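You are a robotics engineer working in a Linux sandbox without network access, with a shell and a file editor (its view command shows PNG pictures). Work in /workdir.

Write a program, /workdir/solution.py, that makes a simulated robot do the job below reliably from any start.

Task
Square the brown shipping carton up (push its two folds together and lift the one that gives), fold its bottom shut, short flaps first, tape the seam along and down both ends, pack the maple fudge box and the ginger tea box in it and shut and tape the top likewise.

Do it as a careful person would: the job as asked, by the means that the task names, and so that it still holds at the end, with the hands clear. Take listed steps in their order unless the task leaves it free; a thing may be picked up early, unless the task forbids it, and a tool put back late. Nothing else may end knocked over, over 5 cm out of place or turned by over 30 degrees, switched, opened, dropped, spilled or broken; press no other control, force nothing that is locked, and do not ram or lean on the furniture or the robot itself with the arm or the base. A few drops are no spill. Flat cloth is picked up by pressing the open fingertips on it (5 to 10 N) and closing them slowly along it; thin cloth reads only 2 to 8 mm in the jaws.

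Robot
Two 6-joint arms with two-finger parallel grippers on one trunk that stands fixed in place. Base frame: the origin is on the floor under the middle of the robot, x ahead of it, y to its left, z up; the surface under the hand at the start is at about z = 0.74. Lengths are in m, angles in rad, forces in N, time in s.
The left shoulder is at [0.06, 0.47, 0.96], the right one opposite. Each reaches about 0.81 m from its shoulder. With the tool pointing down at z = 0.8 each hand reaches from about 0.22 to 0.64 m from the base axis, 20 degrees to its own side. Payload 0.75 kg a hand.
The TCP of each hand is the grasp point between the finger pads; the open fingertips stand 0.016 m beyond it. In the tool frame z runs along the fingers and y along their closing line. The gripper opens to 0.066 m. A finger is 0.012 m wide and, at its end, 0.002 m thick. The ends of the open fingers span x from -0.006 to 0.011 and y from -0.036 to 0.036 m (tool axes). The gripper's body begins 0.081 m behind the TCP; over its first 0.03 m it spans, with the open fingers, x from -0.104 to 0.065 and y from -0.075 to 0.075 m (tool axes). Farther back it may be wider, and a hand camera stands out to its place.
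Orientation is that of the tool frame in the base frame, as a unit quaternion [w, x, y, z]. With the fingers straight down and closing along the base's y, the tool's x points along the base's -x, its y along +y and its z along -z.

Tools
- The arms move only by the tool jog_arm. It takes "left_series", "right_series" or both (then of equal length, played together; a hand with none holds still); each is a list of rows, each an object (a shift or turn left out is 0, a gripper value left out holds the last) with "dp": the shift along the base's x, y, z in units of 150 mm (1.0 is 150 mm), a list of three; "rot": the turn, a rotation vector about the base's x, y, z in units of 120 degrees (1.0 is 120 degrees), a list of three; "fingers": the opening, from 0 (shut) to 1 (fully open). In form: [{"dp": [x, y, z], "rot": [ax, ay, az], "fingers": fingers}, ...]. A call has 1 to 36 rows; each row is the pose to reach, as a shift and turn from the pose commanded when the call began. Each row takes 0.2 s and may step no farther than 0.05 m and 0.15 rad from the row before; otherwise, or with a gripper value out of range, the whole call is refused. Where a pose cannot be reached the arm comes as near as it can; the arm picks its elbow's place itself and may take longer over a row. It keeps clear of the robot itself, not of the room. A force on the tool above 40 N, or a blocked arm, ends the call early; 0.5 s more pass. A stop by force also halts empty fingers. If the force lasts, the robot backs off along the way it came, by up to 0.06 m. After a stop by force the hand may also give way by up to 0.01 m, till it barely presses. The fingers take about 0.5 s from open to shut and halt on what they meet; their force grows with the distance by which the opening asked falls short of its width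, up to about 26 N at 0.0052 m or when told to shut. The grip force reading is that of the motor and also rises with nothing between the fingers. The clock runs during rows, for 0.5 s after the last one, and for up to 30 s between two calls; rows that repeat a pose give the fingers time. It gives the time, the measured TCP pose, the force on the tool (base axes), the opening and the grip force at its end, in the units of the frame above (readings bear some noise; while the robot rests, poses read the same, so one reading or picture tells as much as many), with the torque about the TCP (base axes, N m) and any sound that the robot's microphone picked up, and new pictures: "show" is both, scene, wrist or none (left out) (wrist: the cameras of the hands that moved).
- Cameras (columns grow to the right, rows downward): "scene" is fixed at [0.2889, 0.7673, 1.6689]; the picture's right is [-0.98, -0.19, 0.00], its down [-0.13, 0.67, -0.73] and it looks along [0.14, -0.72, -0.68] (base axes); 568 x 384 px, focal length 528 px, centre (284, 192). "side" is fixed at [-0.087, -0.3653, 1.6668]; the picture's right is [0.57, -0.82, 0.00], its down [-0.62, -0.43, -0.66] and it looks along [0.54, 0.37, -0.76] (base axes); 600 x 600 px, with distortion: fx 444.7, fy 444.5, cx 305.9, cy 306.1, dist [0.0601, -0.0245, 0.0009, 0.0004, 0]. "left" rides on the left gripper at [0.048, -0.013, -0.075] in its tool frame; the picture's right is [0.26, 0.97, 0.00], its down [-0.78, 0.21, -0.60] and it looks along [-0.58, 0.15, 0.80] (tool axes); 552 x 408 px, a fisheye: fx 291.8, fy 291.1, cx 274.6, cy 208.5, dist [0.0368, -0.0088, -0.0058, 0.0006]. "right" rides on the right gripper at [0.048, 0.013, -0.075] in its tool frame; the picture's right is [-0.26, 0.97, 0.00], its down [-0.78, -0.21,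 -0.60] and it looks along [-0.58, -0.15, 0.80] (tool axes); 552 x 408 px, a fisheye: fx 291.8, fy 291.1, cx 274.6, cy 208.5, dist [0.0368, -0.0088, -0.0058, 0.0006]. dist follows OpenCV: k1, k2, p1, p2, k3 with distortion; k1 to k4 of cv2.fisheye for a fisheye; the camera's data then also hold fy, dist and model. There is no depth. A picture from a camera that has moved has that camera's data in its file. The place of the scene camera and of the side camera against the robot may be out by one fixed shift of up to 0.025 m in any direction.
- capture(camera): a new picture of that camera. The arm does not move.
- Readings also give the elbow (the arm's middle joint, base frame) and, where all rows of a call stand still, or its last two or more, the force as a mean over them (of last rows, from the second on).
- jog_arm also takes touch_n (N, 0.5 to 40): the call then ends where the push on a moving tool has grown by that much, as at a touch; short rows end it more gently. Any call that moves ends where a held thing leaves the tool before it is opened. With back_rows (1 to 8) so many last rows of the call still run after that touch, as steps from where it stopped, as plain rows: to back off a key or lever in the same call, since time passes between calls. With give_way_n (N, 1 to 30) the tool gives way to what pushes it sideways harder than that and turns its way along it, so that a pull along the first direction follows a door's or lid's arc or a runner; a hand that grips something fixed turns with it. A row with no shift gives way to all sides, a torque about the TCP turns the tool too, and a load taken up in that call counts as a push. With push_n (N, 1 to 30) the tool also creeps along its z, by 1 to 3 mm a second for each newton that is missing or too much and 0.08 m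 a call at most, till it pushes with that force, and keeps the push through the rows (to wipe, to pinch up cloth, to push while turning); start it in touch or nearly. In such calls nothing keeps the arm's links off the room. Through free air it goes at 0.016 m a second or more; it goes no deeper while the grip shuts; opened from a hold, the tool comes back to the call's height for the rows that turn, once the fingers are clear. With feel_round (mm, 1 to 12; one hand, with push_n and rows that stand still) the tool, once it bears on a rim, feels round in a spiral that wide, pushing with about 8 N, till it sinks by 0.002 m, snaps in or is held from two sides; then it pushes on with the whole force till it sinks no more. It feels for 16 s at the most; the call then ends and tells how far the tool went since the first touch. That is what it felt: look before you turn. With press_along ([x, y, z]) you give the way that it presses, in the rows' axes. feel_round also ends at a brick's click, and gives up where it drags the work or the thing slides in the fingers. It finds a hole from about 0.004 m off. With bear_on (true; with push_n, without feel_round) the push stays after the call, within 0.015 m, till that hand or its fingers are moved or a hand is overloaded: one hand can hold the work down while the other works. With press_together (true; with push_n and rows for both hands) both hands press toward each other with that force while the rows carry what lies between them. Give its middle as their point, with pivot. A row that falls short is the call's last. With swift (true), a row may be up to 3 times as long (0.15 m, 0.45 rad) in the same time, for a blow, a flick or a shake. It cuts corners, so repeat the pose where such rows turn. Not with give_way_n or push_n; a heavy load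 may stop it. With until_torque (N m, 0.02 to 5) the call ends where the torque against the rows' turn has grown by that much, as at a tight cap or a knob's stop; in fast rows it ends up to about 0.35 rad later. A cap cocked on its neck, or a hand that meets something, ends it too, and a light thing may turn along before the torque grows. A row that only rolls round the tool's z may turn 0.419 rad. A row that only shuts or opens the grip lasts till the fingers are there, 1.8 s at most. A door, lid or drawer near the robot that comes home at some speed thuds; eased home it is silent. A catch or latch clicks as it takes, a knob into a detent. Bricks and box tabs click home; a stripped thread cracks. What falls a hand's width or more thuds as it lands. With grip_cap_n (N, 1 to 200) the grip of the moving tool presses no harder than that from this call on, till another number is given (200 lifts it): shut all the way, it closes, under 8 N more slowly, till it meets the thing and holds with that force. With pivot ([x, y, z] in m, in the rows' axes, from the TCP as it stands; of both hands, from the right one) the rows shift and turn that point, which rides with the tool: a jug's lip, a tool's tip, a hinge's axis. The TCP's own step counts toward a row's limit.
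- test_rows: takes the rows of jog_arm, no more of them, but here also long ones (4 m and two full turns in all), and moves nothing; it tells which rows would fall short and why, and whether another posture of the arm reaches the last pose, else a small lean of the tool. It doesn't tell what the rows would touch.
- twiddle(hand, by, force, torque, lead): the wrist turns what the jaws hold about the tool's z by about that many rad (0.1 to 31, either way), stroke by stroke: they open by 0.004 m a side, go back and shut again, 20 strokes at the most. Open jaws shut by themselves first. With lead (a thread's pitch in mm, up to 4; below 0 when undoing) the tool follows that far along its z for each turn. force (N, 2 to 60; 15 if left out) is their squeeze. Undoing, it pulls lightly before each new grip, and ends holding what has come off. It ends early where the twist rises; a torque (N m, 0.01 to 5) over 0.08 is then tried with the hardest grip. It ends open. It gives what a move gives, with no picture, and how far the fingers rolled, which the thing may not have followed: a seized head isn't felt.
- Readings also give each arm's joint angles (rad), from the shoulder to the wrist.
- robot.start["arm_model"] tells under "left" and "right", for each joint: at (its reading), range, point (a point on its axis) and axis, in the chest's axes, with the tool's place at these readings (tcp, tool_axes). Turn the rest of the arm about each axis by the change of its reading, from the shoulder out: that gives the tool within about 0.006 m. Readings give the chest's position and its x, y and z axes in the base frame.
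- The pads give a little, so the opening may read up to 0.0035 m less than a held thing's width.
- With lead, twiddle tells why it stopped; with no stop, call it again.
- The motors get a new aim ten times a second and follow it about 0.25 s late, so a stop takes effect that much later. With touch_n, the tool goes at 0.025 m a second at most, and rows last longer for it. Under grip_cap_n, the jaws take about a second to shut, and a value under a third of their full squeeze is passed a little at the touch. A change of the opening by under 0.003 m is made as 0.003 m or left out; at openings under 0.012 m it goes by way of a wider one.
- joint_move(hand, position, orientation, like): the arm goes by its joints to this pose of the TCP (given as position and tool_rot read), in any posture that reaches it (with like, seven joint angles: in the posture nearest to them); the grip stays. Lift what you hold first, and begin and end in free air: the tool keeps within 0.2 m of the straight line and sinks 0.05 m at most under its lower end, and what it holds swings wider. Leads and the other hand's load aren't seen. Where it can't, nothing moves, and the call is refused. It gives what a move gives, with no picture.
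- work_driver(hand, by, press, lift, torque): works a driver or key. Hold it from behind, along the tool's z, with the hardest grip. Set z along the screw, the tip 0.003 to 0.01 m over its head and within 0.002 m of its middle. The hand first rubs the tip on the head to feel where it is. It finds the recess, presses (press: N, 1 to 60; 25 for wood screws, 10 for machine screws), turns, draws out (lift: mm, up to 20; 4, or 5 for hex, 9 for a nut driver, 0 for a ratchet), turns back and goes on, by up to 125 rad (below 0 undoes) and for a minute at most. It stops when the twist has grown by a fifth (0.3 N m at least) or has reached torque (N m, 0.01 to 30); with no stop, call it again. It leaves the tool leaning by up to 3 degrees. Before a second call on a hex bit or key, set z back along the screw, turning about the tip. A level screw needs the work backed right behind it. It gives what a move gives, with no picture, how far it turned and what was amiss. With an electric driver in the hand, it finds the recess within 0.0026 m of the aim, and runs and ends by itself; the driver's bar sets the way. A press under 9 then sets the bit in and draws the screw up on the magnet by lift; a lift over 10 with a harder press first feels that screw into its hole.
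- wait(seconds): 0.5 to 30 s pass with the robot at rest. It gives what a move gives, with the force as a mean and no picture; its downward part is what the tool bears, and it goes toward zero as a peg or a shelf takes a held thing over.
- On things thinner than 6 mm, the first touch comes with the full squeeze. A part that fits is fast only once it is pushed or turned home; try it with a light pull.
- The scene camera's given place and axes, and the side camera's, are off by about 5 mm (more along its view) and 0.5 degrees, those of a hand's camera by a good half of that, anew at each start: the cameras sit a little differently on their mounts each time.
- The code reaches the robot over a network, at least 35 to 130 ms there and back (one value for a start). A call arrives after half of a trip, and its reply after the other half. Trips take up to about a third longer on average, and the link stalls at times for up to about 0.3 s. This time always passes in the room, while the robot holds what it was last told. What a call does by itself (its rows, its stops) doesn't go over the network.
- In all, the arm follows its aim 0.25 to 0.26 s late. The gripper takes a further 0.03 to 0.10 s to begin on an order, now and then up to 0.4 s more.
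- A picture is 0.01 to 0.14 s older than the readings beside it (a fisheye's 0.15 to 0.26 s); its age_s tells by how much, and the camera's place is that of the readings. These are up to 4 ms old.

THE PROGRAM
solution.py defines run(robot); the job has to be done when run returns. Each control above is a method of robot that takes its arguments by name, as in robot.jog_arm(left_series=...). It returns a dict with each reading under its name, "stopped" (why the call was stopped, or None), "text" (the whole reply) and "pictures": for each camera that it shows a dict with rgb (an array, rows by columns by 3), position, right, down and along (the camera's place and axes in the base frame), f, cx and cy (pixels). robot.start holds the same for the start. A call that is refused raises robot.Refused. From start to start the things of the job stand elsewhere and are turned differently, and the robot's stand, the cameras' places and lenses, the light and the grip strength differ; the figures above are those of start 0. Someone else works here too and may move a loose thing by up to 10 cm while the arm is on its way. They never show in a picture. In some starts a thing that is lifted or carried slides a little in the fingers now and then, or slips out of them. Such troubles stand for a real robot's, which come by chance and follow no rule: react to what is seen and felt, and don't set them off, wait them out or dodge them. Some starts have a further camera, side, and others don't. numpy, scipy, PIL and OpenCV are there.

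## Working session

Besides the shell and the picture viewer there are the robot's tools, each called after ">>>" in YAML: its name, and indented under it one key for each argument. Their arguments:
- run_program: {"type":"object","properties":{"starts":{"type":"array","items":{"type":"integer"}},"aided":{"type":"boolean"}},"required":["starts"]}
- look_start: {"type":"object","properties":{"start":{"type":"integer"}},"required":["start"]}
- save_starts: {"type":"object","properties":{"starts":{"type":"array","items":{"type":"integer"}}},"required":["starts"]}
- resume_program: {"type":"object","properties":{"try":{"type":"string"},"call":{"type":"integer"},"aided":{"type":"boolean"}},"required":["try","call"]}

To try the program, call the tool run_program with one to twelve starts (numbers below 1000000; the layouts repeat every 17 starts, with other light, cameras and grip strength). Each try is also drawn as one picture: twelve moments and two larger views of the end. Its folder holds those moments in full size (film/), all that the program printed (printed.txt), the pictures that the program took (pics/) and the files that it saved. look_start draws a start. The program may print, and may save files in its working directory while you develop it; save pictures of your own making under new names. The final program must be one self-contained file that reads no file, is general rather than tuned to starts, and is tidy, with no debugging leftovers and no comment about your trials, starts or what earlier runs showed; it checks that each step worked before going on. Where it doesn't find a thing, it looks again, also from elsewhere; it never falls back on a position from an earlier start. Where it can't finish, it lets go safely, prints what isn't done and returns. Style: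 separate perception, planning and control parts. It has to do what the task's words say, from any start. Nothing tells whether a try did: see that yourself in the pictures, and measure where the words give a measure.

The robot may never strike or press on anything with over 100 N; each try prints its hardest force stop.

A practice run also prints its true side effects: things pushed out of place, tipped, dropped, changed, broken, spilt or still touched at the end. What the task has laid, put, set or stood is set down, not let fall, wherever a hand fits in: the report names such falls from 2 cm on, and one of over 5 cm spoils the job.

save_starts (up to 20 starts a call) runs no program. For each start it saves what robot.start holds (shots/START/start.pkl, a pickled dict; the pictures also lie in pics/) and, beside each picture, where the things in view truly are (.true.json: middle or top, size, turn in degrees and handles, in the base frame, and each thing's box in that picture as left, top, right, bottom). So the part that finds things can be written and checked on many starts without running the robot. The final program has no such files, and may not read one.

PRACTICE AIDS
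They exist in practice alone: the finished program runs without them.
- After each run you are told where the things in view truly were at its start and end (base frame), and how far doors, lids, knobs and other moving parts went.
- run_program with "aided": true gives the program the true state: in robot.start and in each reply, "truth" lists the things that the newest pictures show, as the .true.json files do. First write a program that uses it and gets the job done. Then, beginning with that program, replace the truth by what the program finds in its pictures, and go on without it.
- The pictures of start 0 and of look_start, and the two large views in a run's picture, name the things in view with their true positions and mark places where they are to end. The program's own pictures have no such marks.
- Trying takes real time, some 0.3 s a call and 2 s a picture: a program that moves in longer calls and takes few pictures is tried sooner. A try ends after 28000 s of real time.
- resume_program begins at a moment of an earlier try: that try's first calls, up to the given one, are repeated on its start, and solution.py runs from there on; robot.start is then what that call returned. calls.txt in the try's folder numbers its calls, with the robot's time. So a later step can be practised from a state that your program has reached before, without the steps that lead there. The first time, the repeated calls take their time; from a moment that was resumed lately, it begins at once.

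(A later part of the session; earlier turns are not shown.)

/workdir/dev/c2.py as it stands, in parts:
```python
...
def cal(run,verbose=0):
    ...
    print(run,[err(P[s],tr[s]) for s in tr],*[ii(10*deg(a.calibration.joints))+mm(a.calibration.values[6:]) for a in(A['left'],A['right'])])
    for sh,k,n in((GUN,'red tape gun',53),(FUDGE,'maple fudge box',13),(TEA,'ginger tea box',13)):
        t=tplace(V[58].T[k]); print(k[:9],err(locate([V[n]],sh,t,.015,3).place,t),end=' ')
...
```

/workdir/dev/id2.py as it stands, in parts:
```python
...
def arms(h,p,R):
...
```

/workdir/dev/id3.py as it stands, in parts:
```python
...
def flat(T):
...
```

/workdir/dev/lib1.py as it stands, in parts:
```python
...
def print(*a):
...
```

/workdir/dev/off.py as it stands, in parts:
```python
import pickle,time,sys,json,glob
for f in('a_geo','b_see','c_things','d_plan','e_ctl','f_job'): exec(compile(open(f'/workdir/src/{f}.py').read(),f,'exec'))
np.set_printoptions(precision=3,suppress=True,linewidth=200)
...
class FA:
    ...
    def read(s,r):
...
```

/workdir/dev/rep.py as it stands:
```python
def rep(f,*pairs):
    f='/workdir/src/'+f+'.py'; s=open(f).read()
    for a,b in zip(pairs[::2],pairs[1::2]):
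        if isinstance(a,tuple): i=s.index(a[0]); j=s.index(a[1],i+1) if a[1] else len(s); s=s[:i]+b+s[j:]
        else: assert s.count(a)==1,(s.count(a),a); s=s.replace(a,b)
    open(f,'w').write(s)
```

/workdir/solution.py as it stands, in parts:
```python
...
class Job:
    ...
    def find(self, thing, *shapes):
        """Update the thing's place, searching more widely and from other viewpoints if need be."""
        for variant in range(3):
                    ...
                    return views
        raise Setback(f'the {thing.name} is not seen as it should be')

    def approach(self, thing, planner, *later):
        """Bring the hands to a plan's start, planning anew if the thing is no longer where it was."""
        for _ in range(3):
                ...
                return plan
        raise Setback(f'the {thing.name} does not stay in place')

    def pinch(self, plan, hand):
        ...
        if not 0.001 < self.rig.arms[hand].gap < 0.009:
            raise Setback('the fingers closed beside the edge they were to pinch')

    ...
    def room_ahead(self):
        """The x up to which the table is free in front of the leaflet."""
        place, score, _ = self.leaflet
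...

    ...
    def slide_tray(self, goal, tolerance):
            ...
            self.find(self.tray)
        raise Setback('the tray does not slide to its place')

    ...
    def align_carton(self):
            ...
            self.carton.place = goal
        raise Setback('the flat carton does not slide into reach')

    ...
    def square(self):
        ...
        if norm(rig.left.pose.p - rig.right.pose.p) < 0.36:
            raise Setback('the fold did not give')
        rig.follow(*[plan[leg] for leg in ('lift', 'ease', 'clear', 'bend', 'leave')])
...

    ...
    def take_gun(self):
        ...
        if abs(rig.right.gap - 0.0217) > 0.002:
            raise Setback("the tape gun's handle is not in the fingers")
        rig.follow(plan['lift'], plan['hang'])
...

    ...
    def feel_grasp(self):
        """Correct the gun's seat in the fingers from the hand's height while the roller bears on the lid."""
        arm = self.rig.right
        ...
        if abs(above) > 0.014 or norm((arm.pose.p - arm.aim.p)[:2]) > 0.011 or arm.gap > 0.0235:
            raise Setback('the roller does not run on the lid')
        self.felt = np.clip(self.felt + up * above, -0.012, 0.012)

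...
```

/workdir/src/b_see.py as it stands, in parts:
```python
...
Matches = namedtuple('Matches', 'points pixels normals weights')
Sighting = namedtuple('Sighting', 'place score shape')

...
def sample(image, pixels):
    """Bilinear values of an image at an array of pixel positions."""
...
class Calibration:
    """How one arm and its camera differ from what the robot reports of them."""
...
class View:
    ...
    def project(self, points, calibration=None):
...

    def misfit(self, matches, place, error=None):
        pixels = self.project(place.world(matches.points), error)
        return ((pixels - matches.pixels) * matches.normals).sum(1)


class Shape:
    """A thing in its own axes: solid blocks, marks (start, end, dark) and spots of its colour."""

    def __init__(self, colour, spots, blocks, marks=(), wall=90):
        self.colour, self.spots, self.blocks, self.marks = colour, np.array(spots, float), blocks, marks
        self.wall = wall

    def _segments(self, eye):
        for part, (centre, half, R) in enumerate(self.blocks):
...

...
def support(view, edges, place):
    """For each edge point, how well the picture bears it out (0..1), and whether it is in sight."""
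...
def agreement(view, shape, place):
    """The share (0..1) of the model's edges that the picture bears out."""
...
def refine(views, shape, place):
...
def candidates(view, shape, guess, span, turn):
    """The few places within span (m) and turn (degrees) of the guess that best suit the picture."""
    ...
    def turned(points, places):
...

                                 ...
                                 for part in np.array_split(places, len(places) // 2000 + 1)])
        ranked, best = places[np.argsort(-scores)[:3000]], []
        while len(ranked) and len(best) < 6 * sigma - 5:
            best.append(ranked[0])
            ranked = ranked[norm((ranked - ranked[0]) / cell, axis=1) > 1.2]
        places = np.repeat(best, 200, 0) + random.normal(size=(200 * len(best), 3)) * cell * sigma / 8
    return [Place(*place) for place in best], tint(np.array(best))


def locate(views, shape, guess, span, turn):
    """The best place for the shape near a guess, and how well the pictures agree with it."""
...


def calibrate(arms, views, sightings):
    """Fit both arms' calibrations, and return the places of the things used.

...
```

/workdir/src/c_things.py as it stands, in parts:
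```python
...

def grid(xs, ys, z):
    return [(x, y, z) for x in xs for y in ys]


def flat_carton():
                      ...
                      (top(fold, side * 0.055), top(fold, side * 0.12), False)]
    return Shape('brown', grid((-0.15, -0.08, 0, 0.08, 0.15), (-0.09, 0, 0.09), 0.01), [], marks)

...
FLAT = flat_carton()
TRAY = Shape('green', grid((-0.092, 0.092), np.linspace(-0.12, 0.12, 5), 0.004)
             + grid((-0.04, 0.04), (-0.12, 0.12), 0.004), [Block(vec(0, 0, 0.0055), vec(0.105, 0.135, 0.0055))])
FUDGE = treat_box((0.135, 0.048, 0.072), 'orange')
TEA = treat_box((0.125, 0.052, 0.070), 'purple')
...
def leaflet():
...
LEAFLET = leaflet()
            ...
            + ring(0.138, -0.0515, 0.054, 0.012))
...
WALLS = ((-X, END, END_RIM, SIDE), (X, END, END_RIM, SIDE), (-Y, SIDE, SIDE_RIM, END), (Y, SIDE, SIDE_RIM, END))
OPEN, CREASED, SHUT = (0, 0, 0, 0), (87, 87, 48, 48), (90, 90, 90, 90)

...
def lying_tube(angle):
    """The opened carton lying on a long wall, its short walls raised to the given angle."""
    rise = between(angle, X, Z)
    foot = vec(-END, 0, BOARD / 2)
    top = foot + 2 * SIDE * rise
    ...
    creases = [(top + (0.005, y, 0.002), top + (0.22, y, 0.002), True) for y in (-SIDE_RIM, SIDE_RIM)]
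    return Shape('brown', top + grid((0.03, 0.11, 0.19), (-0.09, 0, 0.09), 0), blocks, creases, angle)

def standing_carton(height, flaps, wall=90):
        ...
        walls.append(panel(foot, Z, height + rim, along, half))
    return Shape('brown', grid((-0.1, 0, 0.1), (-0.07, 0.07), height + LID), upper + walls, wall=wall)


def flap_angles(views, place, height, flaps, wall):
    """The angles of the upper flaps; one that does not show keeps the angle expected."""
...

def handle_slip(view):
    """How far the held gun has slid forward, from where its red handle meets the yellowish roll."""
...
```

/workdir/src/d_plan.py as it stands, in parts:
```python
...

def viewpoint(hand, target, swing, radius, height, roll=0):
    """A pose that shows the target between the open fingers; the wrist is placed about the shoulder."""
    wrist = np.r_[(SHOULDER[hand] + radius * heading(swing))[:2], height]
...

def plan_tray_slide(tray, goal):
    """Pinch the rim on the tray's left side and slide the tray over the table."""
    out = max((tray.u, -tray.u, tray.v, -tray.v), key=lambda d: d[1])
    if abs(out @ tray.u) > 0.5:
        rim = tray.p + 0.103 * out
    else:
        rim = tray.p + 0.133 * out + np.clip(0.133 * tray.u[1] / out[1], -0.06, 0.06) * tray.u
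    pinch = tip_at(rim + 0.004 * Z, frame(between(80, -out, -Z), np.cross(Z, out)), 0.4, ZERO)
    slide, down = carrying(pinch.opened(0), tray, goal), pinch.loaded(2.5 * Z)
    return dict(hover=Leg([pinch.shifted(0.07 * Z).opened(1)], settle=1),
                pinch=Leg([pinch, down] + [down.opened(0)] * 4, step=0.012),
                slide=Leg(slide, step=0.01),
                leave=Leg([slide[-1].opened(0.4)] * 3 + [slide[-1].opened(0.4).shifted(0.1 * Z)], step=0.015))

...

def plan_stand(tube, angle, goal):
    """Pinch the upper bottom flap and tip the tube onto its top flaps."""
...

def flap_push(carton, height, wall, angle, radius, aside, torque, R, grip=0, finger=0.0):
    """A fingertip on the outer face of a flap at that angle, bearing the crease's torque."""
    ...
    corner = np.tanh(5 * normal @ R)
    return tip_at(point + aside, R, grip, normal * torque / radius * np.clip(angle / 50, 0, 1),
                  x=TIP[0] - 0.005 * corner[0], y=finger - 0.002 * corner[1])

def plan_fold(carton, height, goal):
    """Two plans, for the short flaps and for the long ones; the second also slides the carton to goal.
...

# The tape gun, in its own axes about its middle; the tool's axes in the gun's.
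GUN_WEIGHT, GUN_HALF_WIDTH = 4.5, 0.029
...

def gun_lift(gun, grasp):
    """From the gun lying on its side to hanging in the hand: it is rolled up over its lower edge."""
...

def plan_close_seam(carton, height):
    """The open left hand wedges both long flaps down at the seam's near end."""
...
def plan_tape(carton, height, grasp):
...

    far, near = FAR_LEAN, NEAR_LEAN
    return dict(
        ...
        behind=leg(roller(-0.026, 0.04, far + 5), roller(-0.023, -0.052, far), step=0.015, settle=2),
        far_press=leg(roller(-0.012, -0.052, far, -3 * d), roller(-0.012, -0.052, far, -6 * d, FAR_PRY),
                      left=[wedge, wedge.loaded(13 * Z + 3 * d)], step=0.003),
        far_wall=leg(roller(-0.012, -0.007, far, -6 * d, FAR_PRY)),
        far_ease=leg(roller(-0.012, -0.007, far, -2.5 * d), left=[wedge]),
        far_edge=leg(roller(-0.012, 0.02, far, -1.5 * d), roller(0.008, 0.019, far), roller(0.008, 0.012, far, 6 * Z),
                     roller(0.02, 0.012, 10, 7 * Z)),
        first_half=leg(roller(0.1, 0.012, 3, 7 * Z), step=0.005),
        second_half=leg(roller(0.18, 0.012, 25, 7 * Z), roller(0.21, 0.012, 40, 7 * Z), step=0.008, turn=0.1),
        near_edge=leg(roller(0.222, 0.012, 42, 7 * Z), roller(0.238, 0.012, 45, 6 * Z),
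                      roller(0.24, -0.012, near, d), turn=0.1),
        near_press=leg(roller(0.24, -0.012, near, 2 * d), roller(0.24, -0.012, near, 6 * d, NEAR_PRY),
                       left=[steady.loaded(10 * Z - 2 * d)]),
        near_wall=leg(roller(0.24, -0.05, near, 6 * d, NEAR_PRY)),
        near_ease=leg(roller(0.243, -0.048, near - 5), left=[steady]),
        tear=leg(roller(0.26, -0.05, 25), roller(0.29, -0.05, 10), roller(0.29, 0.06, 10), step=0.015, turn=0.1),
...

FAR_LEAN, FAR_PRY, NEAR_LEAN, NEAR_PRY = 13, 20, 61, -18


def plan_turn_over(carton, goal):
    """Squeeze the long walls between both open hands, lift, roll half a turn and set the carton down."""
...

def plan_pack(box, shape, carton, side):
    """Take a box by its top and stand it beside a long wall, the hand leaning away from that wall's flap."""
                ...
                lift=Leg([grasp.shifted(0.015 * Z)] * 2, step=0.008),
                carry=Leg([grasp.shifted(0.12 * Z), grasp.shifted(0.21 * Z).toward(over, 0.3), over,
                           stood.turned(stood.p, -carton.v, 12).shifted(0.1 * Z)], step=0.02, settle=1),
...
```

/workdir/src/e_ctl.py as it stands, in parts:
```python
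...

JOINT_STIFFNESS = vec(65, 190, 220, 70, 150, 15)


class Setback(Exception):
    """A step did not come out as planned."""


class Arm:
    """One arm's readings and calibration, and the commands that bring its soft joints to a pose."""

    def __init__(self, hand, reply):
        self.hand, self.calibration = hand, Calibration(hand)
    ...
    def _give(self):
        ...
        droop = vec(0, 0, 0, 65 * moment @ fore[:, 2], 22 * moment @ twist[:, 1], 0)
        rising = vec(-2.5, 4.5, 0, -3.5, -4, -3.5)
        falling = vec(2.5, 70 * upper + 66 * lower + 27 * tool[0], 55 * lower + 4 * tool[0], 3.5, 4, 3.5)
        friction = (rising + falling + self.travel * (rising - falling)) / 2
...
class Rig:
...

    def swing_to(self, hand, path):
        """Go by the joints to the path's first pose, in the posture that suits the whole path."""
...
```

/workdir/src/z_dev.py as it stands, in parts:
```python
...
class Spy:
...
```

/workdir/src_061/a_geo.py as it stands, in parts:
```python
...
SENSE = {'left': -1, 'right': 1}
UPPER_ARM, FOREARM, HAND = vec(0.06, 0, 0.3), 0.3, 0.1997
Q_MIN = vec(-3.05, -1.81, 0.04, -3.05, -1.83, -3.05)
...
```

View /workdir/v/a.png

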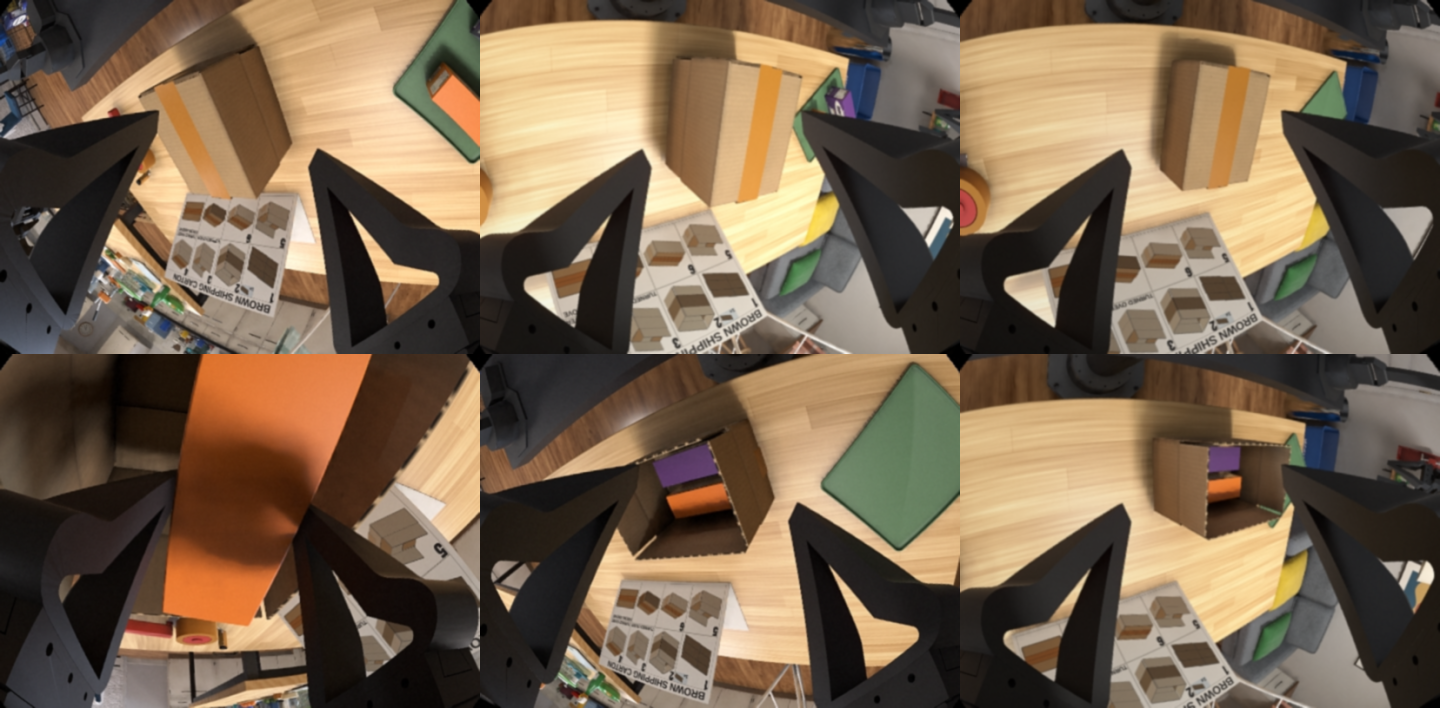

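```bash
cd /workdir; cp -r src src_063; cd dev; python3 - <<'E'
from rep import rep
rep('e_ctl','rising = vec(-2.5, 4.5, 0, -3.5, -4, -3.5)','rising = vec(-1.2, 4.5, 2, -3, -4, -2.5)',
 'falling = vec(2.5, 70 * upper + 66 * lower + 27 * tool[0], 55 * lower + 4 * tool[0], 3.5, 4, 3.5)','falling = vec(1.2, 70 * upper + 66 * lower + 27 * tool[0], 55 * lower + 4 * tool[0], 3, 4, 2.5)',
 '''    def swing_to(''','''    def withdraw(self, hand):
        """Loosen the fingers, draw them back from whatever they touch and lift the hand."""
        arm = self.arms[hand]
        loose = arm.pose.opened(min(1, (arm.gap + 0.02) / OPENING)).loaded()
        self.follow(Leg(**{hand: [loose] * 4 + [loose.backed(0.04)]}, step=0.012), grip_cap_n=FULL_GRIP)
        self.rise(hand)

    def swing_to(''',
 'JOINT_STIFFNESS = vec(65, 190, 220, 70, 150, 15)\n','JOINT_STIFFNESS = vec(65, 190, 220, 70, 150, 15)\nGENTLE_GRIP, FULL_GRIP = 10, 200\n',
 '''    """A step did not come out as planned."""
''','''    """A step did not come out as planned."""


def require(condition, complaint):
    if not condition:
        raise Setback(complaint)
''')
rep('a_geo','UPPER_ARM, FOREARM, HAND = vec(0.06, 0, 0.3), 0.3, 0.1997','UPPER_ARM, FOREARM, HAND, OPENING = vec(0.06, 0, 0.3), 0.3, 0.1997, 0.066')
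rep('b_see',('class Shape:','    def _segments'),'''class Shape:
    """A thing in its own axes: solid blocks, marks (start, end, dark) and spots of its colour."""

    def __init__(self, colour, spots, blocks, marks=(), form=None):
        self.colour, self.spots, self.blocks, self.marks = colour, np.array(spots, float), blocks, marks
        self.form = form

''',('def locate','def calibrate'),'''def fit(views, shape, place):
    place = refine(views, shape, place)
    return Sighting(np.mean([agreement(view, shape, place) for view in views]), place, shape)


def best(sightings):
    return max(sightings, key=lambda sighting: sighting.score)


def locate(views, shape, guess, span, turn):
    """The best place for the shape near a guess, and how well the pictures agree with it."""
    sightings = []
    for view in views:
        for place, tint in zip(*candidates(view, shape, guess, span, turn)):
            seen = fit(views, shape, place)
            sightings.append(seen._replace(score=seen.score * min(1.0, tint / 0.7)))
    return best(sightings)


''',"'place score shape'","'score place shape'",
'''        ranked, best = places[np.argsort(-scores)[:3000]], []
        while len(ranked) and len(best) < 6 * sigma - 5:
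            best.append(ranked[0])''','''        ranked, kept = places[np.argsort(-scores)[:3000]], []
        while len(ranked) and len(kept) < 6 * sigma - 5:
            kept.append(ranked[0])''',
'np.repeat(best, 200, 0) + random.normal(size=(200 * len(best), 3))','np.repeat(kept, 200, 0) + random.normal(size=(200 * len(kept), 3))',
'for place in best], tint(np.array(best))','for place in kept], tint(np.array(kept))',
'''    def misfit(self, matches, place, error=None):
        pixels = self.project(place.world(matches.points), error)''','''    def misfit(self, matches, place, calibration=None):
        pixels = self.project(place.world(matches.points), calibration)''')
rep('c_things','''def grid(''','''# The carton's state: the angle between its walls and, once it stands, its middle's height and its flaps' angles.
Form = namedtuple('Form', 'wall height flaps', defaults=(None, None))


def grid(''',"(-0.09, 0, 0.09), 0.01), [], marks)","(-0.09, 0, 0.09), 0.01), [], marks, Form(2))",
'''    """The opened carton lying on a long wall, its short walls raised to the given angle."""''','''    """The flat carton with its short walls raised to the given angle."""''',
'foot = vec(-END, 0, BOARD / 2)','foot = vec(-0.185, 0, BOARD / 2)','blocks, creases, angle)','blocks, creases, Form(angle))',
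"    return Shape('brown', grid((-0.1, 0, 0.1), (-0.07, 0.07), height + LID), upper + walls, wall=wall)",
"    spots = grid((-0.1, 0, 0.1), (-0.07, 0.07), height + LID)\n    return Shape('brown', spots, upper + walls, form=Form(wall, height, flaps))",
'(87, 87, 48, 48)','(87, 87, 42, 42)',
('def flap_angles','def handle_slip'),'''def carton_shape(form):
    if form.height:
        return standing_carton(form.height, form.flaps, form.wall)
    return lying_tube(form.wall) if form.wall > 6 else FLAT


def measure_walls(views, seen):
    form = seen.shape.form
    return best(fit(views, carton_shape(form._replace(wall=form.wall + more)), seen.place) for more in range(-4, 5, 2))


def measure_flaps(views, seen):
    """The sighting with the long flaps at the angles seen; one that does not show keeps the angle expected."""
    form, angles = seen.shape.form, np.arange(0, 91, 2)

    def evidence(view, shape, flap):
        edges = shape.edges(view, seen.place)
        borne, shown = support(view, edges, seen.place)
        return (borne - 0.35 * shown)[edges.part == flap].sum()

    for i in (2, 3):
        forms = [form._replace(flaps=(*form.flaps[:i], angle, *form.flaps[i + 1:])) for angle in angles]
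        scores = [sum(evidence(view, shape, i) for view in views) for shape in map(carton_shape, forms)]
        form = forms[np.argmax(scores + 2 * np.exp(-((angles - form.flaps[i]) / 10) ** 2))]
    return fit(views, carton_shape(form), seen.place)


def tape_cover(views, place, height):
    """The share of the seam's length with tape on both its sides; tape is more vivid than the board."""
    lid = np.reshape(grid(np.linspace(-0.095, 0.095, 20), (-0.055, -0.007, 0.007, 0.055), height + LID), (20, 4, 3))
    taped = []
    for view in views:
        pixels = view.project(place.world(lid))
        saturation = sample(view.hsv, pixels)[..., 1]
        bare = np.median(saturation[:, [0, 3]])
        taped.append(((saturation > bare + 0.1) & (sample(view.free, pixels) > 0))[:, 1:3].all(1))
    return np.any(taped, 0).mean()


''')
rep('d_plan',('def viewpoint','    """A pose that shows'),'''def within_reach(hand, way):
    """The pose with the wrist leant toward the shoulder as far as it takes to reach it."""
    axis = unit(np.cross(way.p - SHOULDER[hand], Z))
    leant = [way.turned(way.p, axis, lean) for lean in range(0, 46, 3)]
    return next((way for way in leant if reach(hand, way) < 0.58), leant[-1])


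def viewpoint(hand, target, swing, radius, height, roll=0):
''',
('def plan_tray_slide','    slide, down ='),'''def plan_tray_slide(tray, goal):
    """Pinch the rim where the line of travel leaves the tray on its left, and slide it over the table."""
    line = unit((goal.p - tray.p) * np.sign(goal.y - tray.y) + 0.05 * Y)

    def on_rim(out, distance):
        along = np.cross(Z, out)
        aside = np.clip(distance * (line @ along) / max(line @ out, 0.1), -0.06, 0.06)
        way = tip_at(tray.p + distance * out + aside * along + 0.004 * Z, frame(between(80, -out, -Z), along), 0.4, ZERO)
        return line @ out - 40 * max(0, reach('left', way) - 0.57), way

    sides = (tray.u, 0.103), (-tray.u, 0.103), (tray.v, 0.133), (-tray.v, 0.133)
    pinch = max((on_rim(*side) for side in sides), key=lambda option: option[0])[1]
''',
('def plan_stand','def flap_push'),'''def plan_stand(flat, angle, goal):
    """Pinch the upper bottom flap, tip the tube up clear of the table and stand it on its top flaps."""
    tube, shear = flat.moved(END - 0.185, 0), 2 * SIDE * np.cos(rad(angle))
    middle = tube.at(shear / 2, 0, SIDE + BOARD / 2)
    grasp = Way(tube.at(shear + 0.05, -SIDE_RIM - 0.06, 2 * SIDE * np.sin(rad(angle)) + BOARD / 2),
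                frame(between(20, tube.v, -tube.u), tube.u), 0)
    slanted = grasp.turned(grasp.p, -tube.u, 15).opened(0.7)

    def tipped(t, clearance):
        rise = (SIDE + BOARD / 2) * (np.cos(rad(90 * t)) - 1) + ON_FLAPS * np.sin(rad(90 * t)) + clearance
        return carried(grasp.turned(middle, -tube.u, 90 * t).shifted(rise * Z), tube, goal, t)

    return dict(hover=Leg(right=[slanted.backed(0.06)], settle=2),
                pinch=Leg(right=[slanted] + [slanted.opened(0)] * 4, step=0.01),
                tip=Leg(right=[tipped(t, min(0.02, 0.04 * t)) for t in np.linspace(1 / 6, 1, 9)], step=0.01),
                land=Leg(right=[tipped(1, 0.02)] * 2 + [tipped(1, -0.002)], step=0.006),
                leave=Leg(right=[tipped(1, z).opened(0.5) for z in (0, 0, 0, 0.055)], step=0.015))


''',
'normal * torque / radius * np.clip(angle / 50, 0, 1)','normal * torque / radius',
('def plan_fold','# The tape gun'),'''def plan_short_flaps(carton, height):
    """Fold both short flaps at once and in one line, as an open tube shears easily.

    Each hand straddles its flap and pushes with a pad; the open right hand then holds both down."""
    u, v = carton.u, carton.v
    holding = frame(between(75, -u, -Z), -v)
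    outer = 0.034 * np.sign(holding[:, 1] @ u)

    def push(wall, angle, creep, *hand):
        torque = np.interp(angle, (0, 15, 90), (0, 0.18, 0.18))
        return flap_push(carton, height, wall, angle, 0.058 + creep * max(angle, 0) / 90, 0.012 * v, torque, *hand)

    def left(angle):
        R = frame(between(45, between(25, u, v), -Z), -between(115, u, v))
        grip = np.interp(angle, (60, 88), (0.7, 0))
        return push(0, angle, -0.012, R, grip, -0.035 * grip * np.sign(R[2, 1]))

    def right(angle):
        return push(1, angle, 0.008, holding, 1, outer)

    hold = tip_at(carton.at(0.0226, 0.018, height + 0.0288), holding, 1, 3.5 * Z - u, y=outer)
    sweep = (-20, 0, 15, 30, 45, 60, 69, 78, 88)
    return dict(hover=Leg([left(-28).shifted(0.05 * Z)], [right(-28).shifted(0.05 * Z)], settle=1),
                lower=Leg([left(-22)], [right(-22)], step=0.015, settle=1),
                fold=Leg([left(a) for a in sweep], [right(a) for a in sweep], step=0.007),
                hold=Leg([left(93)], [hold], step=0.004, settle=1),
                clear=Leg([left(93).shifted(d).loaded() for d in (0.02 * Z - 0.01 * u, 0.11 * Z - 0.03 * u)], step=0.015),
                leave=Leg(right=[hold.shifted(d).loaded() for d in (0.03 * Z, 0.13 * Z + 0.035 * u)], step=0.015))


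def plan_first_long_flap(carton, height, rest, goal):
    """Pinch the end of the long flap that rests at the given angle, fold it, and slide the carton by it."""
    hinge = carton.at(-0.094, -SIDE, height + SIDE_RIM)

    def at(angle, grip=0):
        return Way(hinge + 0.058 * Z, frame(between(25, carton.u, -Z), -Z), grip, ZERO).turned(hinge, -carton.u, angle)

    released = carried(at(45, 0.3), carton, goal)
    return dict(hover=Leg([at(rest, 0.7).backed(0.06)], settle=1),
                pinch=Leg([at(rest, 0.7)] + [at(rest)] * 4, step=0.012),
                fold=Leg([at(angle) for angle in np.linspace(rest, 80, 7)], step=0.007),
                ease=Leg([at(65), at(55)]),
                slide=Leg(carrying(at(55), carton, goal), step=0.01),
                leave=Leg([released.opened(0)] + [released] * 3 + [released.backed(0.06)], step=0.01))


def long_flap_sweep(carton, height, wall, rest, aside, R):
    """The stages of a fingertip that folds a long flap flat and holds it so, to set its crease."""
    def at(angle):
        return flap_push(carton, height, wall, angle, 0.058, aside, np.interp(angle - rest, (0, 50), (0, 0.5)), R)

    start, back = at(rest - 20), at(35).loaded()
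    return dict(hover=[start.shifted(0.05 * Z)], lower=[start],
                fold=[at(angle) for angle in np.linspace(rest, 90, 7)] + [at(90)] * 25,
                leave=[at(65).loaded(), back, back.shifted(0.06 * Z)])


SWEEP_PACE = dict(hover={}, lower=dict(step=0.015, settle=1), fold=dict(step=0.007), leave=dict(step=0.015))


def plan_second_long_flap(carton, height):
    right = long_flap_sweep(carton, height, 3, 0, -0.01 * carton.u, frame(between(50, -carton.u, -Z), -carton.v))
    return {stage: Leg(right=right[stage], **pace) for stage, pace in SWEEP_PACE.items()}


def plan_crease(carton, height, rest):
    """Press both long flaps flat at once, each hand from its own side."""
    left, right = (long_flap_sweep(carton, height, wall, rest, ZERO, frame(between(42, inward, -Z), -carton.u))
                   for wall, inward in ((3, -carton.v), (2, carton.v)))
    return {stage: Leg(left[stage], right[stage], **pace) for stage, pace in SWEEP_PACE.items()}


''',
('def gun_lift','def plan_close_seam'),'''def gun_grip(gun, grasp=GUN_GRASP):
    """The hand on the handle of the gun that lies on its side."""
    return Way(gun.world(grasp + GUN_HALF_WIDTH * Z), gun.R @ GUN_GRASP_AXES, 0, ZERO)


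def gun_lift(gun, grasp):
    """The slide to where the wrist has room, then the roll over the gun's lower edge until it hangs."""
    free = Place(min(gun.x, 0.46), np.clip(gun.y, -0.53, -0.42), np.clip(gun.yaw, -25, -3))
    rolled = [gun_grip(free, grasp).turned(free.at(0, -0.05), free.u, angle).shifted(z * Z).loaded(-weight * Z)
              for angle, z, weight in ((0, 0, 0), (20, 0, 2), (40, 0, 2), (62, 0.002, 2.5), (70, 0.03, 4), (85, 0.08, 5))]
    hanging = gun_pose(grasp, free.p + (0.03, 0.05, 0.11), -free.u, 20)
    return carrying(gun_grip(gun, grasp), gun, free), rolled + [hanging]


def plan_take_gun(gun):
    slide, lift = gun_lift(gun, GUN_GRASP)
    return dict(hover=Leg(right=[slide[0].opened(0.8).shifted(0.06 * Z)], settle=2),
                grasp=Leg(right=[slide[0].opened(0.8)] + slide[:1] * 5, step=0.012),
                slide=Leg(right=slide, step=0.012),
                lift=Leg(right=lift[:-1], step=0.012, turn=0.07),
                hang=Leg(right=lift[-1:]))


def plan_return_gun(gun, grasp):
    slide, lift = gun_lift(gun, grasp)
    return dict(bring=Leg(right=lift[:-3:-1]),
                lay=Leg(right=lift[-3::-1], step=0.01, turn=0.07),
                slide=Leg(right=slide[::-1], step=0.012),
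                leave=Leg(right=[slide[0].opened(0.8).shifted(z * Z) for z in (0, 0, 0, 0, 0.12)], step=0.02))


def plan_fetch_gun(gun, home):
    """Slide a gun that lies astray back to its place, and turn it there."""
    there, home = home._replace(yaw=gun.yaw), home._replace(yaw=gun.yaw + wrap(home.yaw - gun.yaw))

    def path(grip):
        ways = carrying(grip, gun, there) + carrying(carried(grip, gun, there), there, home)
        return [within_reach('right', way) for way in ways]

    grip = gun_grip(gun)
    slide = max(path(grip), path(grip.turned(grip.p, Z, 180)), key=lambda ways: posture('right', ways, 0)[1])
    return dict(hover=Leg(right=[slide[0].opened(1).shifted(0.06 * Z)], settle=2),
                grasp=Leg(right=[slide[0].opened(1)] + slide[:1] * 5, step=0.012),
                slide=Leg(right=slide, step=0.012),
                leave=Leg(right=[slide[-1].opened(0.8).shifted(z * Z) for z in (0, 0, 0, 0, 0.12)], step=0.02))


''',
'''        far_edge=leg(roller(-0.012, 0.02, far, -1.5 * d), roller(0.008, 0.019, far), roller(0.008, 0.012, far, 6 * Z),
                     roller(0.02, 0.012, 10, 7 * Z)),''','''        far_edge=leg(roller(-0.012, 0.027, far, -1.5 * d), roller(0.016, 0.025, far), roller(0.016, 0.012, far, 6 * Z),
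                     roller(0.03, 0.012, 10, 7 * Z)),''',
'far, near = FAR_LEAN, NEAR_LEAN','far, far_pry, near, near_pry = 13, 20, 61, -18',
'FAR_LEAN, FAR_PRY, NEAR_LEAN, NEAR_PRY = 13, 20, 61, -18\n\n\n','',
'''def plan_pack(''','''def plan_push_aside(carton, distance):
    """Push the packed carton to the right, low on its wall, with both fingertips."""
    touch = tip_at(carton.at(0, SIDE + BOARD / 2, 0.04), frame(between(40, -carton.v, -Z), -Z), 1, ZERO, x=-0.001)
    pushed = touch.shifted(-distance * carton.v)
    return dict(hover=Leg([touch.shifted(0.04 * carton.v + 0.03 * Z)], settle=1),
                push=Leg([touch, touch.loaded(2 * carton.v), pushed.loaded(2 * carton.v)], step=0.008),
                leave=Leg([pushed.backed(0.06)], step=0.015))


def plan_pack(''',
'grasp.shifted(0.21 * Z).toward(over, 0.3), over,',"within_reach('left', grasp.shifted(0.21 * Z).toward(over, 0.3)), over,")
s=open('../src/d_plan.py').read().replace('FAR_PRY','far_pry').replace('NEAR_PRY','near_pry'); open('../src/d_plan.py','w').write(s)
E
cat > ../src/f_job.py <<'E'


# =====================================================================================
# The job
# =====================================================================================

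SEEN = 0.4                                   # least agreement at which a thing counts as found
WORK = Place(0.42, -0.07, 0)                 # the middle of the space that both hands reach well
ATTEMPTS = 4


class Thing:
    """What is known of a thing: where it was last seen, what it may look like and which hands look at it."""

    def __init__(self, name, shape, hands, guess, turn):
        self.name, self.hands, self.place, self.turn = name, hands, guess, turn
        self.shape, self.expected, self.home = shape, (), None

    @property
    def middle(self):
        return self.place.world((*self.expected, self.shape)[0].spots.mean(0) * (1, 1, 0.7))

    def expect(self, place, *shapes):
        self.place, self.expected = place, shapes

    def note(self, seen):
        self.place, self.shape, self.expected = seen.place, seen.shape, ()


class Job:
    def __init__(self, robot):
        self.rig = Rig(robot)
        left_side = WORK.moved(0.04, 0.25)
        self.carton = Thing('carton', FLAT, ('left', 'right'), WORK.moved(0.02, -0.1, -90), 45)
        self.tray = Thing('tray', TRAY, ('left',), left_side, 90)
        self.fudge = Thing('maple fudge box', FUDGE, ('left',), left_side, 90)
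        self.tea = Thing('ginger tea box', TEA, ('left',), left_side, 90)
        self.gun = Thing('tape gun', GUN, ('right',), WORK.moved(0, -0.45), 60)
        self.leaflet = None
        self.slip, self.felt = 0.0, ZERO     # the gun's shift in the fingers, as seen and as felt
        self.strip_laid = False
        self.put_down = {}                   # for a hand that carries something, how to set it down

    @property
    def form(self):
        return self.carton.shape.form

    # ---- Looking ----

    def find(self, thing):
        """Update the thing's place, searching more widely and from other viewpoints if need be."""
        pose = top_view if len(thing.hands) == 1 else side_view
        for variant in range(3):
            views = self.rig.look_from(**{hand: pose(hand, thing.middle, variant) for hand in thing.hands})
            sightings = []
            for span, turn, enough in ((0.03, 12, SEEN + 0.1), (0.16 + 0.05 * variant, thing.turn, SEEN)):
                sightings += [locate(views, shape, thing.place, span, turn) for shape in (*thing.expected, thing.shape)]
                if best(sightings).score > enough:
                    thing.note(best(sightings))
                    return views
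        raise Setback(f'the {thing.name} is not seen as it should be')

    def see_carton(self):
        """Find the carton, and measure what can still move on it."""
        carton = self.carton
        views = self.find(carton)
        if self.form.height != ON_BOTTOM and self.form.flaps != SHUT and carton.shape is not FLAT:
            carton.note(measure_walls(views, carton))
        if self.form.height:
            carton.note(measure_flaps(views, carton))
        return views

    def still_there(self, thing, views):
        place = refine(views, thing.shape, thing.place)
        return place.near(thing.place, 0.008, 4) and max(agreement(view, thing.shape, place) for view in views) > 0.22

    def approach(self, thing, planner, *later):
        """Bring the hands to a plan's start, planning anew if the thing is no longer where it was."""
        for _ in range(3):
            plan, planned = planner(), thing.place
            self.rig.enter(plan, *later)
            if self.still_there(thing, self.rig.look(*[hand for hand in SHOULDER if getattr(plan['hover'], hand)])):
                return plan
            self.find(thing)
            if thing.place.near(planned, 0.004, 2):
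                self.rig.enter(plan, *later)
                return plan
        raise Setback(f'the {thing.name} does not stay in place')

    def pinch(self, plan, hand):
        self.rig.follow(plan['pinch'])
        require(0.001 < self.rig.arms[hand].gap < 0.009, 'the fingers closed beside the edge they were to pinch')

    def calibrate(self):
        """Calibrate both arms on the flat carton and the tray."""
        rig, marks = self.rig, (self.carton, self.tray)
        for thing, hand in zip(marks, ('right', 'left')):
            rig.arms[hand].calibration = Calibration(hand)
            for _ in range(2):
                views = rig.look_from(**{hand: top_view(hand, thing.middle)})
                thing.note(locate(views, thing.shape, thing.place, 0.22, thing.turn))
            rig.swing_to(hand, [side_view(hand, WORK.p)])
        views = []
        for hand, target in (('right', self.carton.middle), ('left', (self.carton.middle + self.tray.middle) / 2)):
            for pose in calibration_views(hand, target) + [side_view(hand, self.carton.middle)]:
                views += rig.look_from(**{hand: pose})
        sightings = {}
        for thing in marks:
            found = [(view, locate([view], thing.shape, thing.place, 0.06, 10)) for view in views]
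            sightings[thing.shape] = [(view, seen.place) for view, seen in found if seen.score > 0.3]
            require(len(sightings[thing.shape]) >= 3, f'the {thing.name} is not seen')
        places = calibrate(list(rig.arms.values()), views, sightings)
        for thing in marks:
            thing.place = places[thing.shape]
        require(sum(agreement(view, FLAT, self.carton.place) > SEEN for view in views) >= len(views) - 2,
                'the pictures of the carton do not agree')

    def survey(self):
        self.find(self.gun)
        self.gun.home = self.gun.place
        behind = WORK.moved(0.24, -0.12, -90)
        views = self.rig.look_from(right=viewpoint('right', behind.at(0, 0, 0.08), 40, 0.3, 1.3),
                                   left=viewpoint('left', behind.at(0, 0, 0.08), -50, 0.4, 1.3))
        self.leaflet = locate(views, LEAFLET, behind, 0.22, 20)

    # ---- Making room ----

    def room_ahead(self):
        """The x up to which the table is free in front of the leaflet."""
        score, place, _ = self.leaflet
        if score < SEEN:
            return WORK.x + 0.14
        along = np.clip((WORK.y - place.y) / place.u[1] + vec(-0.2, 0.2), -0.21, 0.21)
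        return (place.x + along * place.u[0]).min()

    def squaring_place(self):
        return Place(min(WORK.x + 0.01, self.room_ahead() - 0.16), max(self.gun.place.y + 0.405, WORK.y - 0.105), -90)

    def taping_place(self):
        return Place(np.clip(self.room_ahead() - 0.15, WORK.x - 0.02, WORK.x + 0.015), WORK.y - 0.005, -4)

    def slide_tray(self, goal, tolerance):
        tray = self.tray
        for _ in range(3):
            if tray.place.near(facing(goal, tray.place.yaw), tolerance, 15):
                return
            plan = self.approach(tray, lambda: plan_tray_slide(tray.place, facing(goal, tray.place.yaw)))
            tray.home = tray.home or tray.place
            self.pinch(plan, 'left')
            self.rig.follow(plan['slide'], plan['leave'])
            tray.expect(goal)
            self.find(tray)
        raise Setback('the tray does not slide to its place')

    def clear_tray(self):
        self.find(self.tray)
        y = max(self.squaring_place().y + 0.345, WORK.y + 0.3) + tray_half_width(self.tray.place)
        if self.tray.place.y < y:
            self.slide_tray(Place(WORK.x + 0.04, y, self.tray.place.yaw), 0.035)

    def restore_tray(self):
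        carton, home = self.carton, self.tray.home
        if not home:
            return
        limit = home.y - tray_half_width(home) - SIDE - 0.02
        if carton.place.y > limit:
            plan = self.approach(carton, lambda: plan_push_aside(carton.place, carton.place.y - limit + 0.02))
            self.rig.follow(plan['push'], plan['leave'])
            carton.expect(carton.place._replace(y=limit - 0.02))
            self.find(carton)
            require(carton.place.y < limit, "the carton is still in the tray's place")
        self.find(self.tray)
        self.slide_tray(home, 0.025)

    # ---- Erecting and folding ----

    def align_carton(self):
        carton, goal = self.carton, self.squaring_place()
        for _ in range(5):
            self.find(carton)
            if carton.place.near(goal.moved(-0.01, 0), 0.025, 4):
                return
            plan = self.approach(carton, lambda: plan_drag(carton.place, goal))
            self.rig.follow(plan['press'], plan['slide'], plan['leave'])
            carton.expect(goal)
        raise Setback('the flat carton does not slide into reach')

    def square(self):
        rig, carton = self.rig, self.carton
        if carton.shape is FLAT:
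            self.align_carton()
        if self.form.wall < 85:
            plan = self.approach(carton, lambda: plan_square(carton.place))
            carton.expect(carton.place, *map(lying_tube, range(10, 80, 7)))
            rig.follow(plan['lower'], plan['touch'], plan['push'])
            require(carton.shape is not FLAT or norm(rig.left.pose.p - rig.right.pose.p) > 0.36, 'the fold did not give')
            rig.follow(*[plan[leg] for leg in ('lift', 'ease', 'clear', 'bend', 'leave')])
            carton.expect(carton.place, *map(lying_tube, (92, 85, 78, 99)))
            self.see_carton()
        require(self.form.wall >= 85, 'the carton springs back out of square')

    def stand(self):
        rig, carton = self.rig, self.carton
        if not self.form.height:
            goal = Place(min(self.squaring_place().x, WORK.x - 0.01), WORK.y + 0.01, -90)
            plan = self.approach(carton, lambda: plan_stand(carton.place, self.form.wall, goal))
            self.pinch(plan, 'right')
            carton.expect(goal, *[standing_carton(ON_FLAPS, OPEN, wall) for wall in (91, 84, 98)])
            rig.follow(plan['tip'], plan['land'], plan['leave'])
            self.see_carton()
        require(self.form.height, 'the carton does not stand')

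    def fold(self):
        rig, carton, goal = self.rig, self.carton, self.taping_place()
        height, (*_, first, second) = self.form.height, self.form.flaps
        if second < 20:
            shorts = None
            if first < 20:
                shorts = self.approach(carton, lambda: plan_short_flaps(carton.place, height))
                carton.expect(carton.place, *[standing_carton(height, (55, 55, 0, 0), wall) for wall in (90, 82, 98)])
                rig.follow(shorts['lower'], shorts['fold'], shorts['hold'], shorts['clear'])
            pinched = plan_first_long_flap(carton.place, height, first, goal)
            pushed = plan_second_long_flap(carton.place, height)
            rig.enter(pinched)
            self.pinch(pinched, 'left')
            carton.expect(carton.place, *[standing_carton(height, (*CREASED[:3], angle)) for angle in (40, 0)])
            rig.follow(pinched['fold'], *[shorts['leave']] if shorts else [])
            rig.enter(pushed)
            rig.follow(pushed['lower'], pushed['fold'], pinched['ease'], pushed['leave'])
            rig.swing_to('right', [side_view('right', carton.middle)])
            rig.follow(pinched['slide'], pinched['leave'])
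            carton.expect(goal, standing_carton(height, CREASED))
            self.see_carton()
        require(min(self.form.flaps[2:]) >= 20, 'the long flaps are not folded in')

    def crease(self):
        """Have the carton at the taping place, with its long flaps low enough for one hand to shut both."""
        rig, carton, height, goal = self.rig, self.carton, self.form.height, self.taping_place()
        if not carton.place.near(goal, 0.025, 6) and self.form.flaps[2] < 70:
            plan = self.approach(carton, lambda: plan_first_long_flap(carton.place, height, self.form.flaps[2], goal))
            self.pinch(plan, 'left')
            rig.follow(plan['slide'], plan['leave'])
            carton.expect(goal)
            self.see_carton()
            require(carton.place.near(goal, 0.025, 6), 'the carton does not slide to where it can be taped')
        if min(self.form.flaps[2:]) < 48:
            plan = self.approach(carton, lambda: plan_crease(carton.place, height, min(self.form.flaps[2:])))
            rig.follow(plan['lower'], plan['fold'], plan['leave'])
            carton.expect(carton.place, standing_carton(height, (88, 88, 54, 54)))
            self.see_carton()
        require(min(self.form.flaps[2:]) > 40, 'the long flaps spring back too far')

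    def close_seam(self):
        rig, carton, height = self.rig, self.carton, self.form.height
        plan = self.approach(carton, lambda: plan_close_seam(carton.place, height))
        rig.follow(plan['press'])
        views = rig.look_from(right=side_view('right', carton.middle))
        shut = measure_flaps(views, locate(views, standing_carton(height, SHUT), carton.place, 0.015, 4))
        carton.expect(carton.place.toward(shut.place, 0.5), standing_carton(height, SHUT))
        require(min(shut.shape.form.flaps) > 80 and shut.place.near(carton.place, 0.005, 1.5),
                'the flaps are not shut under the hand')

    # ---- Taping ----

    def grasp_gun(self, plan, widest):
        self.rig.follow(plan['grasp'])
        require(0.0195 < self.rig.right.gap < widest, "the tape gun's handle is not in the fingers")

    def fetch_gun(self):
        """Have the gun lying at its own place."""
        gun = self.gun
        for _ in range(3):
            self.find(gun)
            if gun.place.near(gun.home, 0.035, 15):
                return
            plan = self.approach(gun, lambda: plan_fetch_gun(gun.place, gun.home))
            self.grasp_gun(plan, 0.04)
            self.rig.follow(plan['slide'], plan['leave'])
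            gun.expect(gun.home)
        raise Setback('the tape gun does not slide back to its place')

    def take_gun(self):
        plan = self.approach(self.gun, lambda: plan_take_gun(self.gun.place),
                             plan_tape(self.carton.place, self.form.height, GUN_GRASP))
        self.grasp_gun(plan, 0.0235)
        self.rig.follow(plan['slide'])
        self.slip, self.felt, self.put_down['right'] = 0.0, ZERO, self.abandon_strip
        self.rig.follow(plan['lift'], plan['hang'])

    def return_gun(self):
        self.see_grasp()
        plan = plan_return_gun(self.gun.home, self.grasp - self.felt)
        self.rig.follow(plan['bring'], plan['lay'])
        del self.put_down['right']
        self.gun.expect(self.gun.home)
        self.rig.follow(plan['slide'], plan['leave'])

    def abandon_strip(self):
        self.rig.follow(plan_lift_off(self.rig.right.pose, self.carton.place, self.form.height, self.grasp)['off'])
        self.return_gun()

    @property
    def grasp(self):
        return GUN_GRASP - self.slip * X + self.felt

    def see_grasp(self):
        self.slip = handle_slip(*self.rig.look('right'))
        require(self.rig.right.gap > 0.018, 'the tape gun has left the fingers')

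    def feel_grasp(self):
        """Correct the gun's seat in the fingers from the hand's height while the roller bears on the lid."""
        arm = self.rig.right
        up = GUN_GRASP_AXES @ arm.pose.R[2]
        above = arm.pose.p[2] + up @ (ROLLER - self.grasp) - (TABLE + self.form.height + LID + 0.012)
        require(abs(above) < 0.014 and norm((arm.pose.p - arm.aim.p)[:2]) < 0.011 and arm.gap < 0.0235,
                'the roller does not run on the lid')
        self.felt = np.clip(self.felt + up * above, -0.012, 0.012)

    def roll(self, *legs, laying=False, tearing=False):
        """Follow legs of the taping plan, listening for the tape coming off the roll and for its tearing."""
        plan = plan_tape(self.carton.place, self.form.height, self.grasp)
        heard = self.rig.follow(*[plan[leg] for leg in legs])
        require(tearing or 'snap' not in heard, 'the tape tore off too soon')
        require(not laying or re.search(r'\brip\b', heard), 'no tape came off the roll')

    def lay_strip(self):
        rig, place, height = self.rig, self.carton.place, self.form.height
        wedge, steady = plan_close_seam(place, height), plan_steady(place, height)
        self.see_grasp()
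        self.roll('bring', 'behind')
        self.roll('far_press', 'far_wall', 'far_ease', laying=True)
        self.see_grasp()
        self.roll('far_edge')
        self.feel_grasp()
        self.roll('first_half', laying=True)
        self.feel_grasp()
        rig.follow(wedge['leave'])
        self.roll('second_half', laying=True)
        self.feel_grasp()
        rig.enter(steady)
        rig.follow(steady['press'])
        self.roll('near_edge', 'near_press')
        self.roll('near_wall', laying=True)
        self.roll('near_ease', 'tear', tearing=True)
        self.strip_laid = True
        self.roll('leave', tearing=True)
        self.return_gun()
        rig.follow(steady['leave'])

    def tape(self):
        if not self.strip_laid:
            self.fetch_gun()
            self.crease()
            self.close_seam()
            self.take_gun()
            self.lay_strip()
        self.fetch_gun()
        views = self.see_carton()
        self.strip_laid = False
        require(min(self.form.flaps) > 80 and tape_cover(views, self.carton.place, self.form.height) > 0.85,
                'the tape does not hold the whole seam')

    # ---- Turning and packing ----

    def turn_over(self):
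        carton = self.carton
        if self.form.height == ON_FLAPS:
            plan = self.approach(carton, lambda: plan_turn_over(carton.place, self.taping_place()))
            self.rig.follow(*[plan[leg] for leg in ('squeeze', 'lift', 'roll', 'lower', 'land', 'leave')])
            carton.note(Sighting(1, self.taping_place(), standing_carton(ON_BOTTOM, OPEN)))
        if tape_cover(self.find(carton), carton.place, ON_FLAPS) > 0.7:
            carton.shape = standing_carton(ON_FLAPS, SHUT)
            raise Setback('the carton is still upside down')

    def swing(self):
        """Have the open carton where the left hand reaches into it."""
        carton, goal = self.carton, WORK.moved(-0.02, 0.09, -90)
        if not carton.place.near(goal, 0.02, 6):
            plan = self.approach(carton, lambda: plan_swing(carton.place, ON_BOTTOM, goal))
            self.pinch(plan, 'right')
            self.rig.follow(plan['slide'], plan['leave'])
            carton.expect(goal)
            self.find(carton)
        require(carton.place.near(goal, 0.02, 6), 'the carton does not slide to where it can be packed')

    def pack(self, box, side):
        rig, carton = self.rig, self.carton
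        self.swing()
        box.place = self.tray.place
        self.find(box)
        plan = self.approach(box, lambda: plan_pack(box.place, box.shape, carton.place, side))
        rig.follow(plan['lower'])
        rig.follow(plan['grasp'], grip_cap_n=GENTLE_GRIP)
        require(abs(rig.left.gap - 2 * box.shape.blocks[0].half[1]) < 0.004, f'the {box.name} is not in the fingers')
        rig.follow(plan['lift'], plan['carry'], plan['stand'])
        rig.follow(plan['leave'], grip_cap_n=FULL_GRIP)
        box.expect(carton.place.moved(0, side * 0.032))
        self.find(box)
        self.find(carton)

    # ---- The whole ----

    def steps(self):
        return [('find the carton and the tray', self.calibrate), ('find the tape gun', self.survey),
                ('make room', self.clear_tray), ('square the carton up', self.square),
                ('stand it bottom up', self.stand), ('fold the bottom shut', self.fold),
                ('tape the bottom', self.tape), ('turn the carton over', self.turn_over),
                ('pack the maple fudge box', lambda: self.pack(self.fudge, 1)),
                ('pack the ginger tea box', lambda: self.pack(self.tea, -1)),
                ('fold the top shut', self.fold), ('tape the top', self.tape),
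                ('put the tray back', self.restore_tray)]

    def let_go(self):
        """Set down what is still held and bring both hands clear."""
        for hand in ('right', 'left'):
            arm = self.rig.arms[hand]
            for _ in range(2):
                if hand in self.put_down and arm.gap > 0.018:
                    with suppress(Setback):
                        self.put_down[hand]()
            if self.put_down.pop(hand, None) and hand == 'right':
                self.gun.place, self.gun.turn = Place(*arm.pose.backed(-0.05).p[:2], 0), 180
            with suppress(Setback):
                self.rig.withdraw(hand)

    def attempt(self, name, step):
        for attempt in range(ATTEMPTS):
            try:
                if attempt and self.leaflet:
                    self.see_carton()
                step()
                return True
            except Setback as setback:
                print(f'Setback while trying to {name}: {setback}')
                self.let_go()
        return False


def run(robot):
    job = Job(robot)
    steps = job.steps()
    while steps and job.attempt(*steps[0]):
        del steps[0]
    if len(steps) > 1 and job.attempt(*steps[-1]):
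        del steps[-1]
    print('Not done: ' + ', '.join(name for name, _ in steps) if steps else 'The carton is packed and taped.')
E
python3 - <<'E'
from rep import rep
rep('a_geo','from collections import namedtuple\n','import re\nfrom collections import namedtuple\nfrom contextlib import suppress\n')
rep('d_plan','def plan_tray_slide(','''def tray_half_width(tray):
    """How far the tray extends from its middle along the base's y."""
    return abs(tray.R[1]) @ TRAY.blocks[0].half


def plan_tray_slide(''')
E
```

```text
(no output)
```

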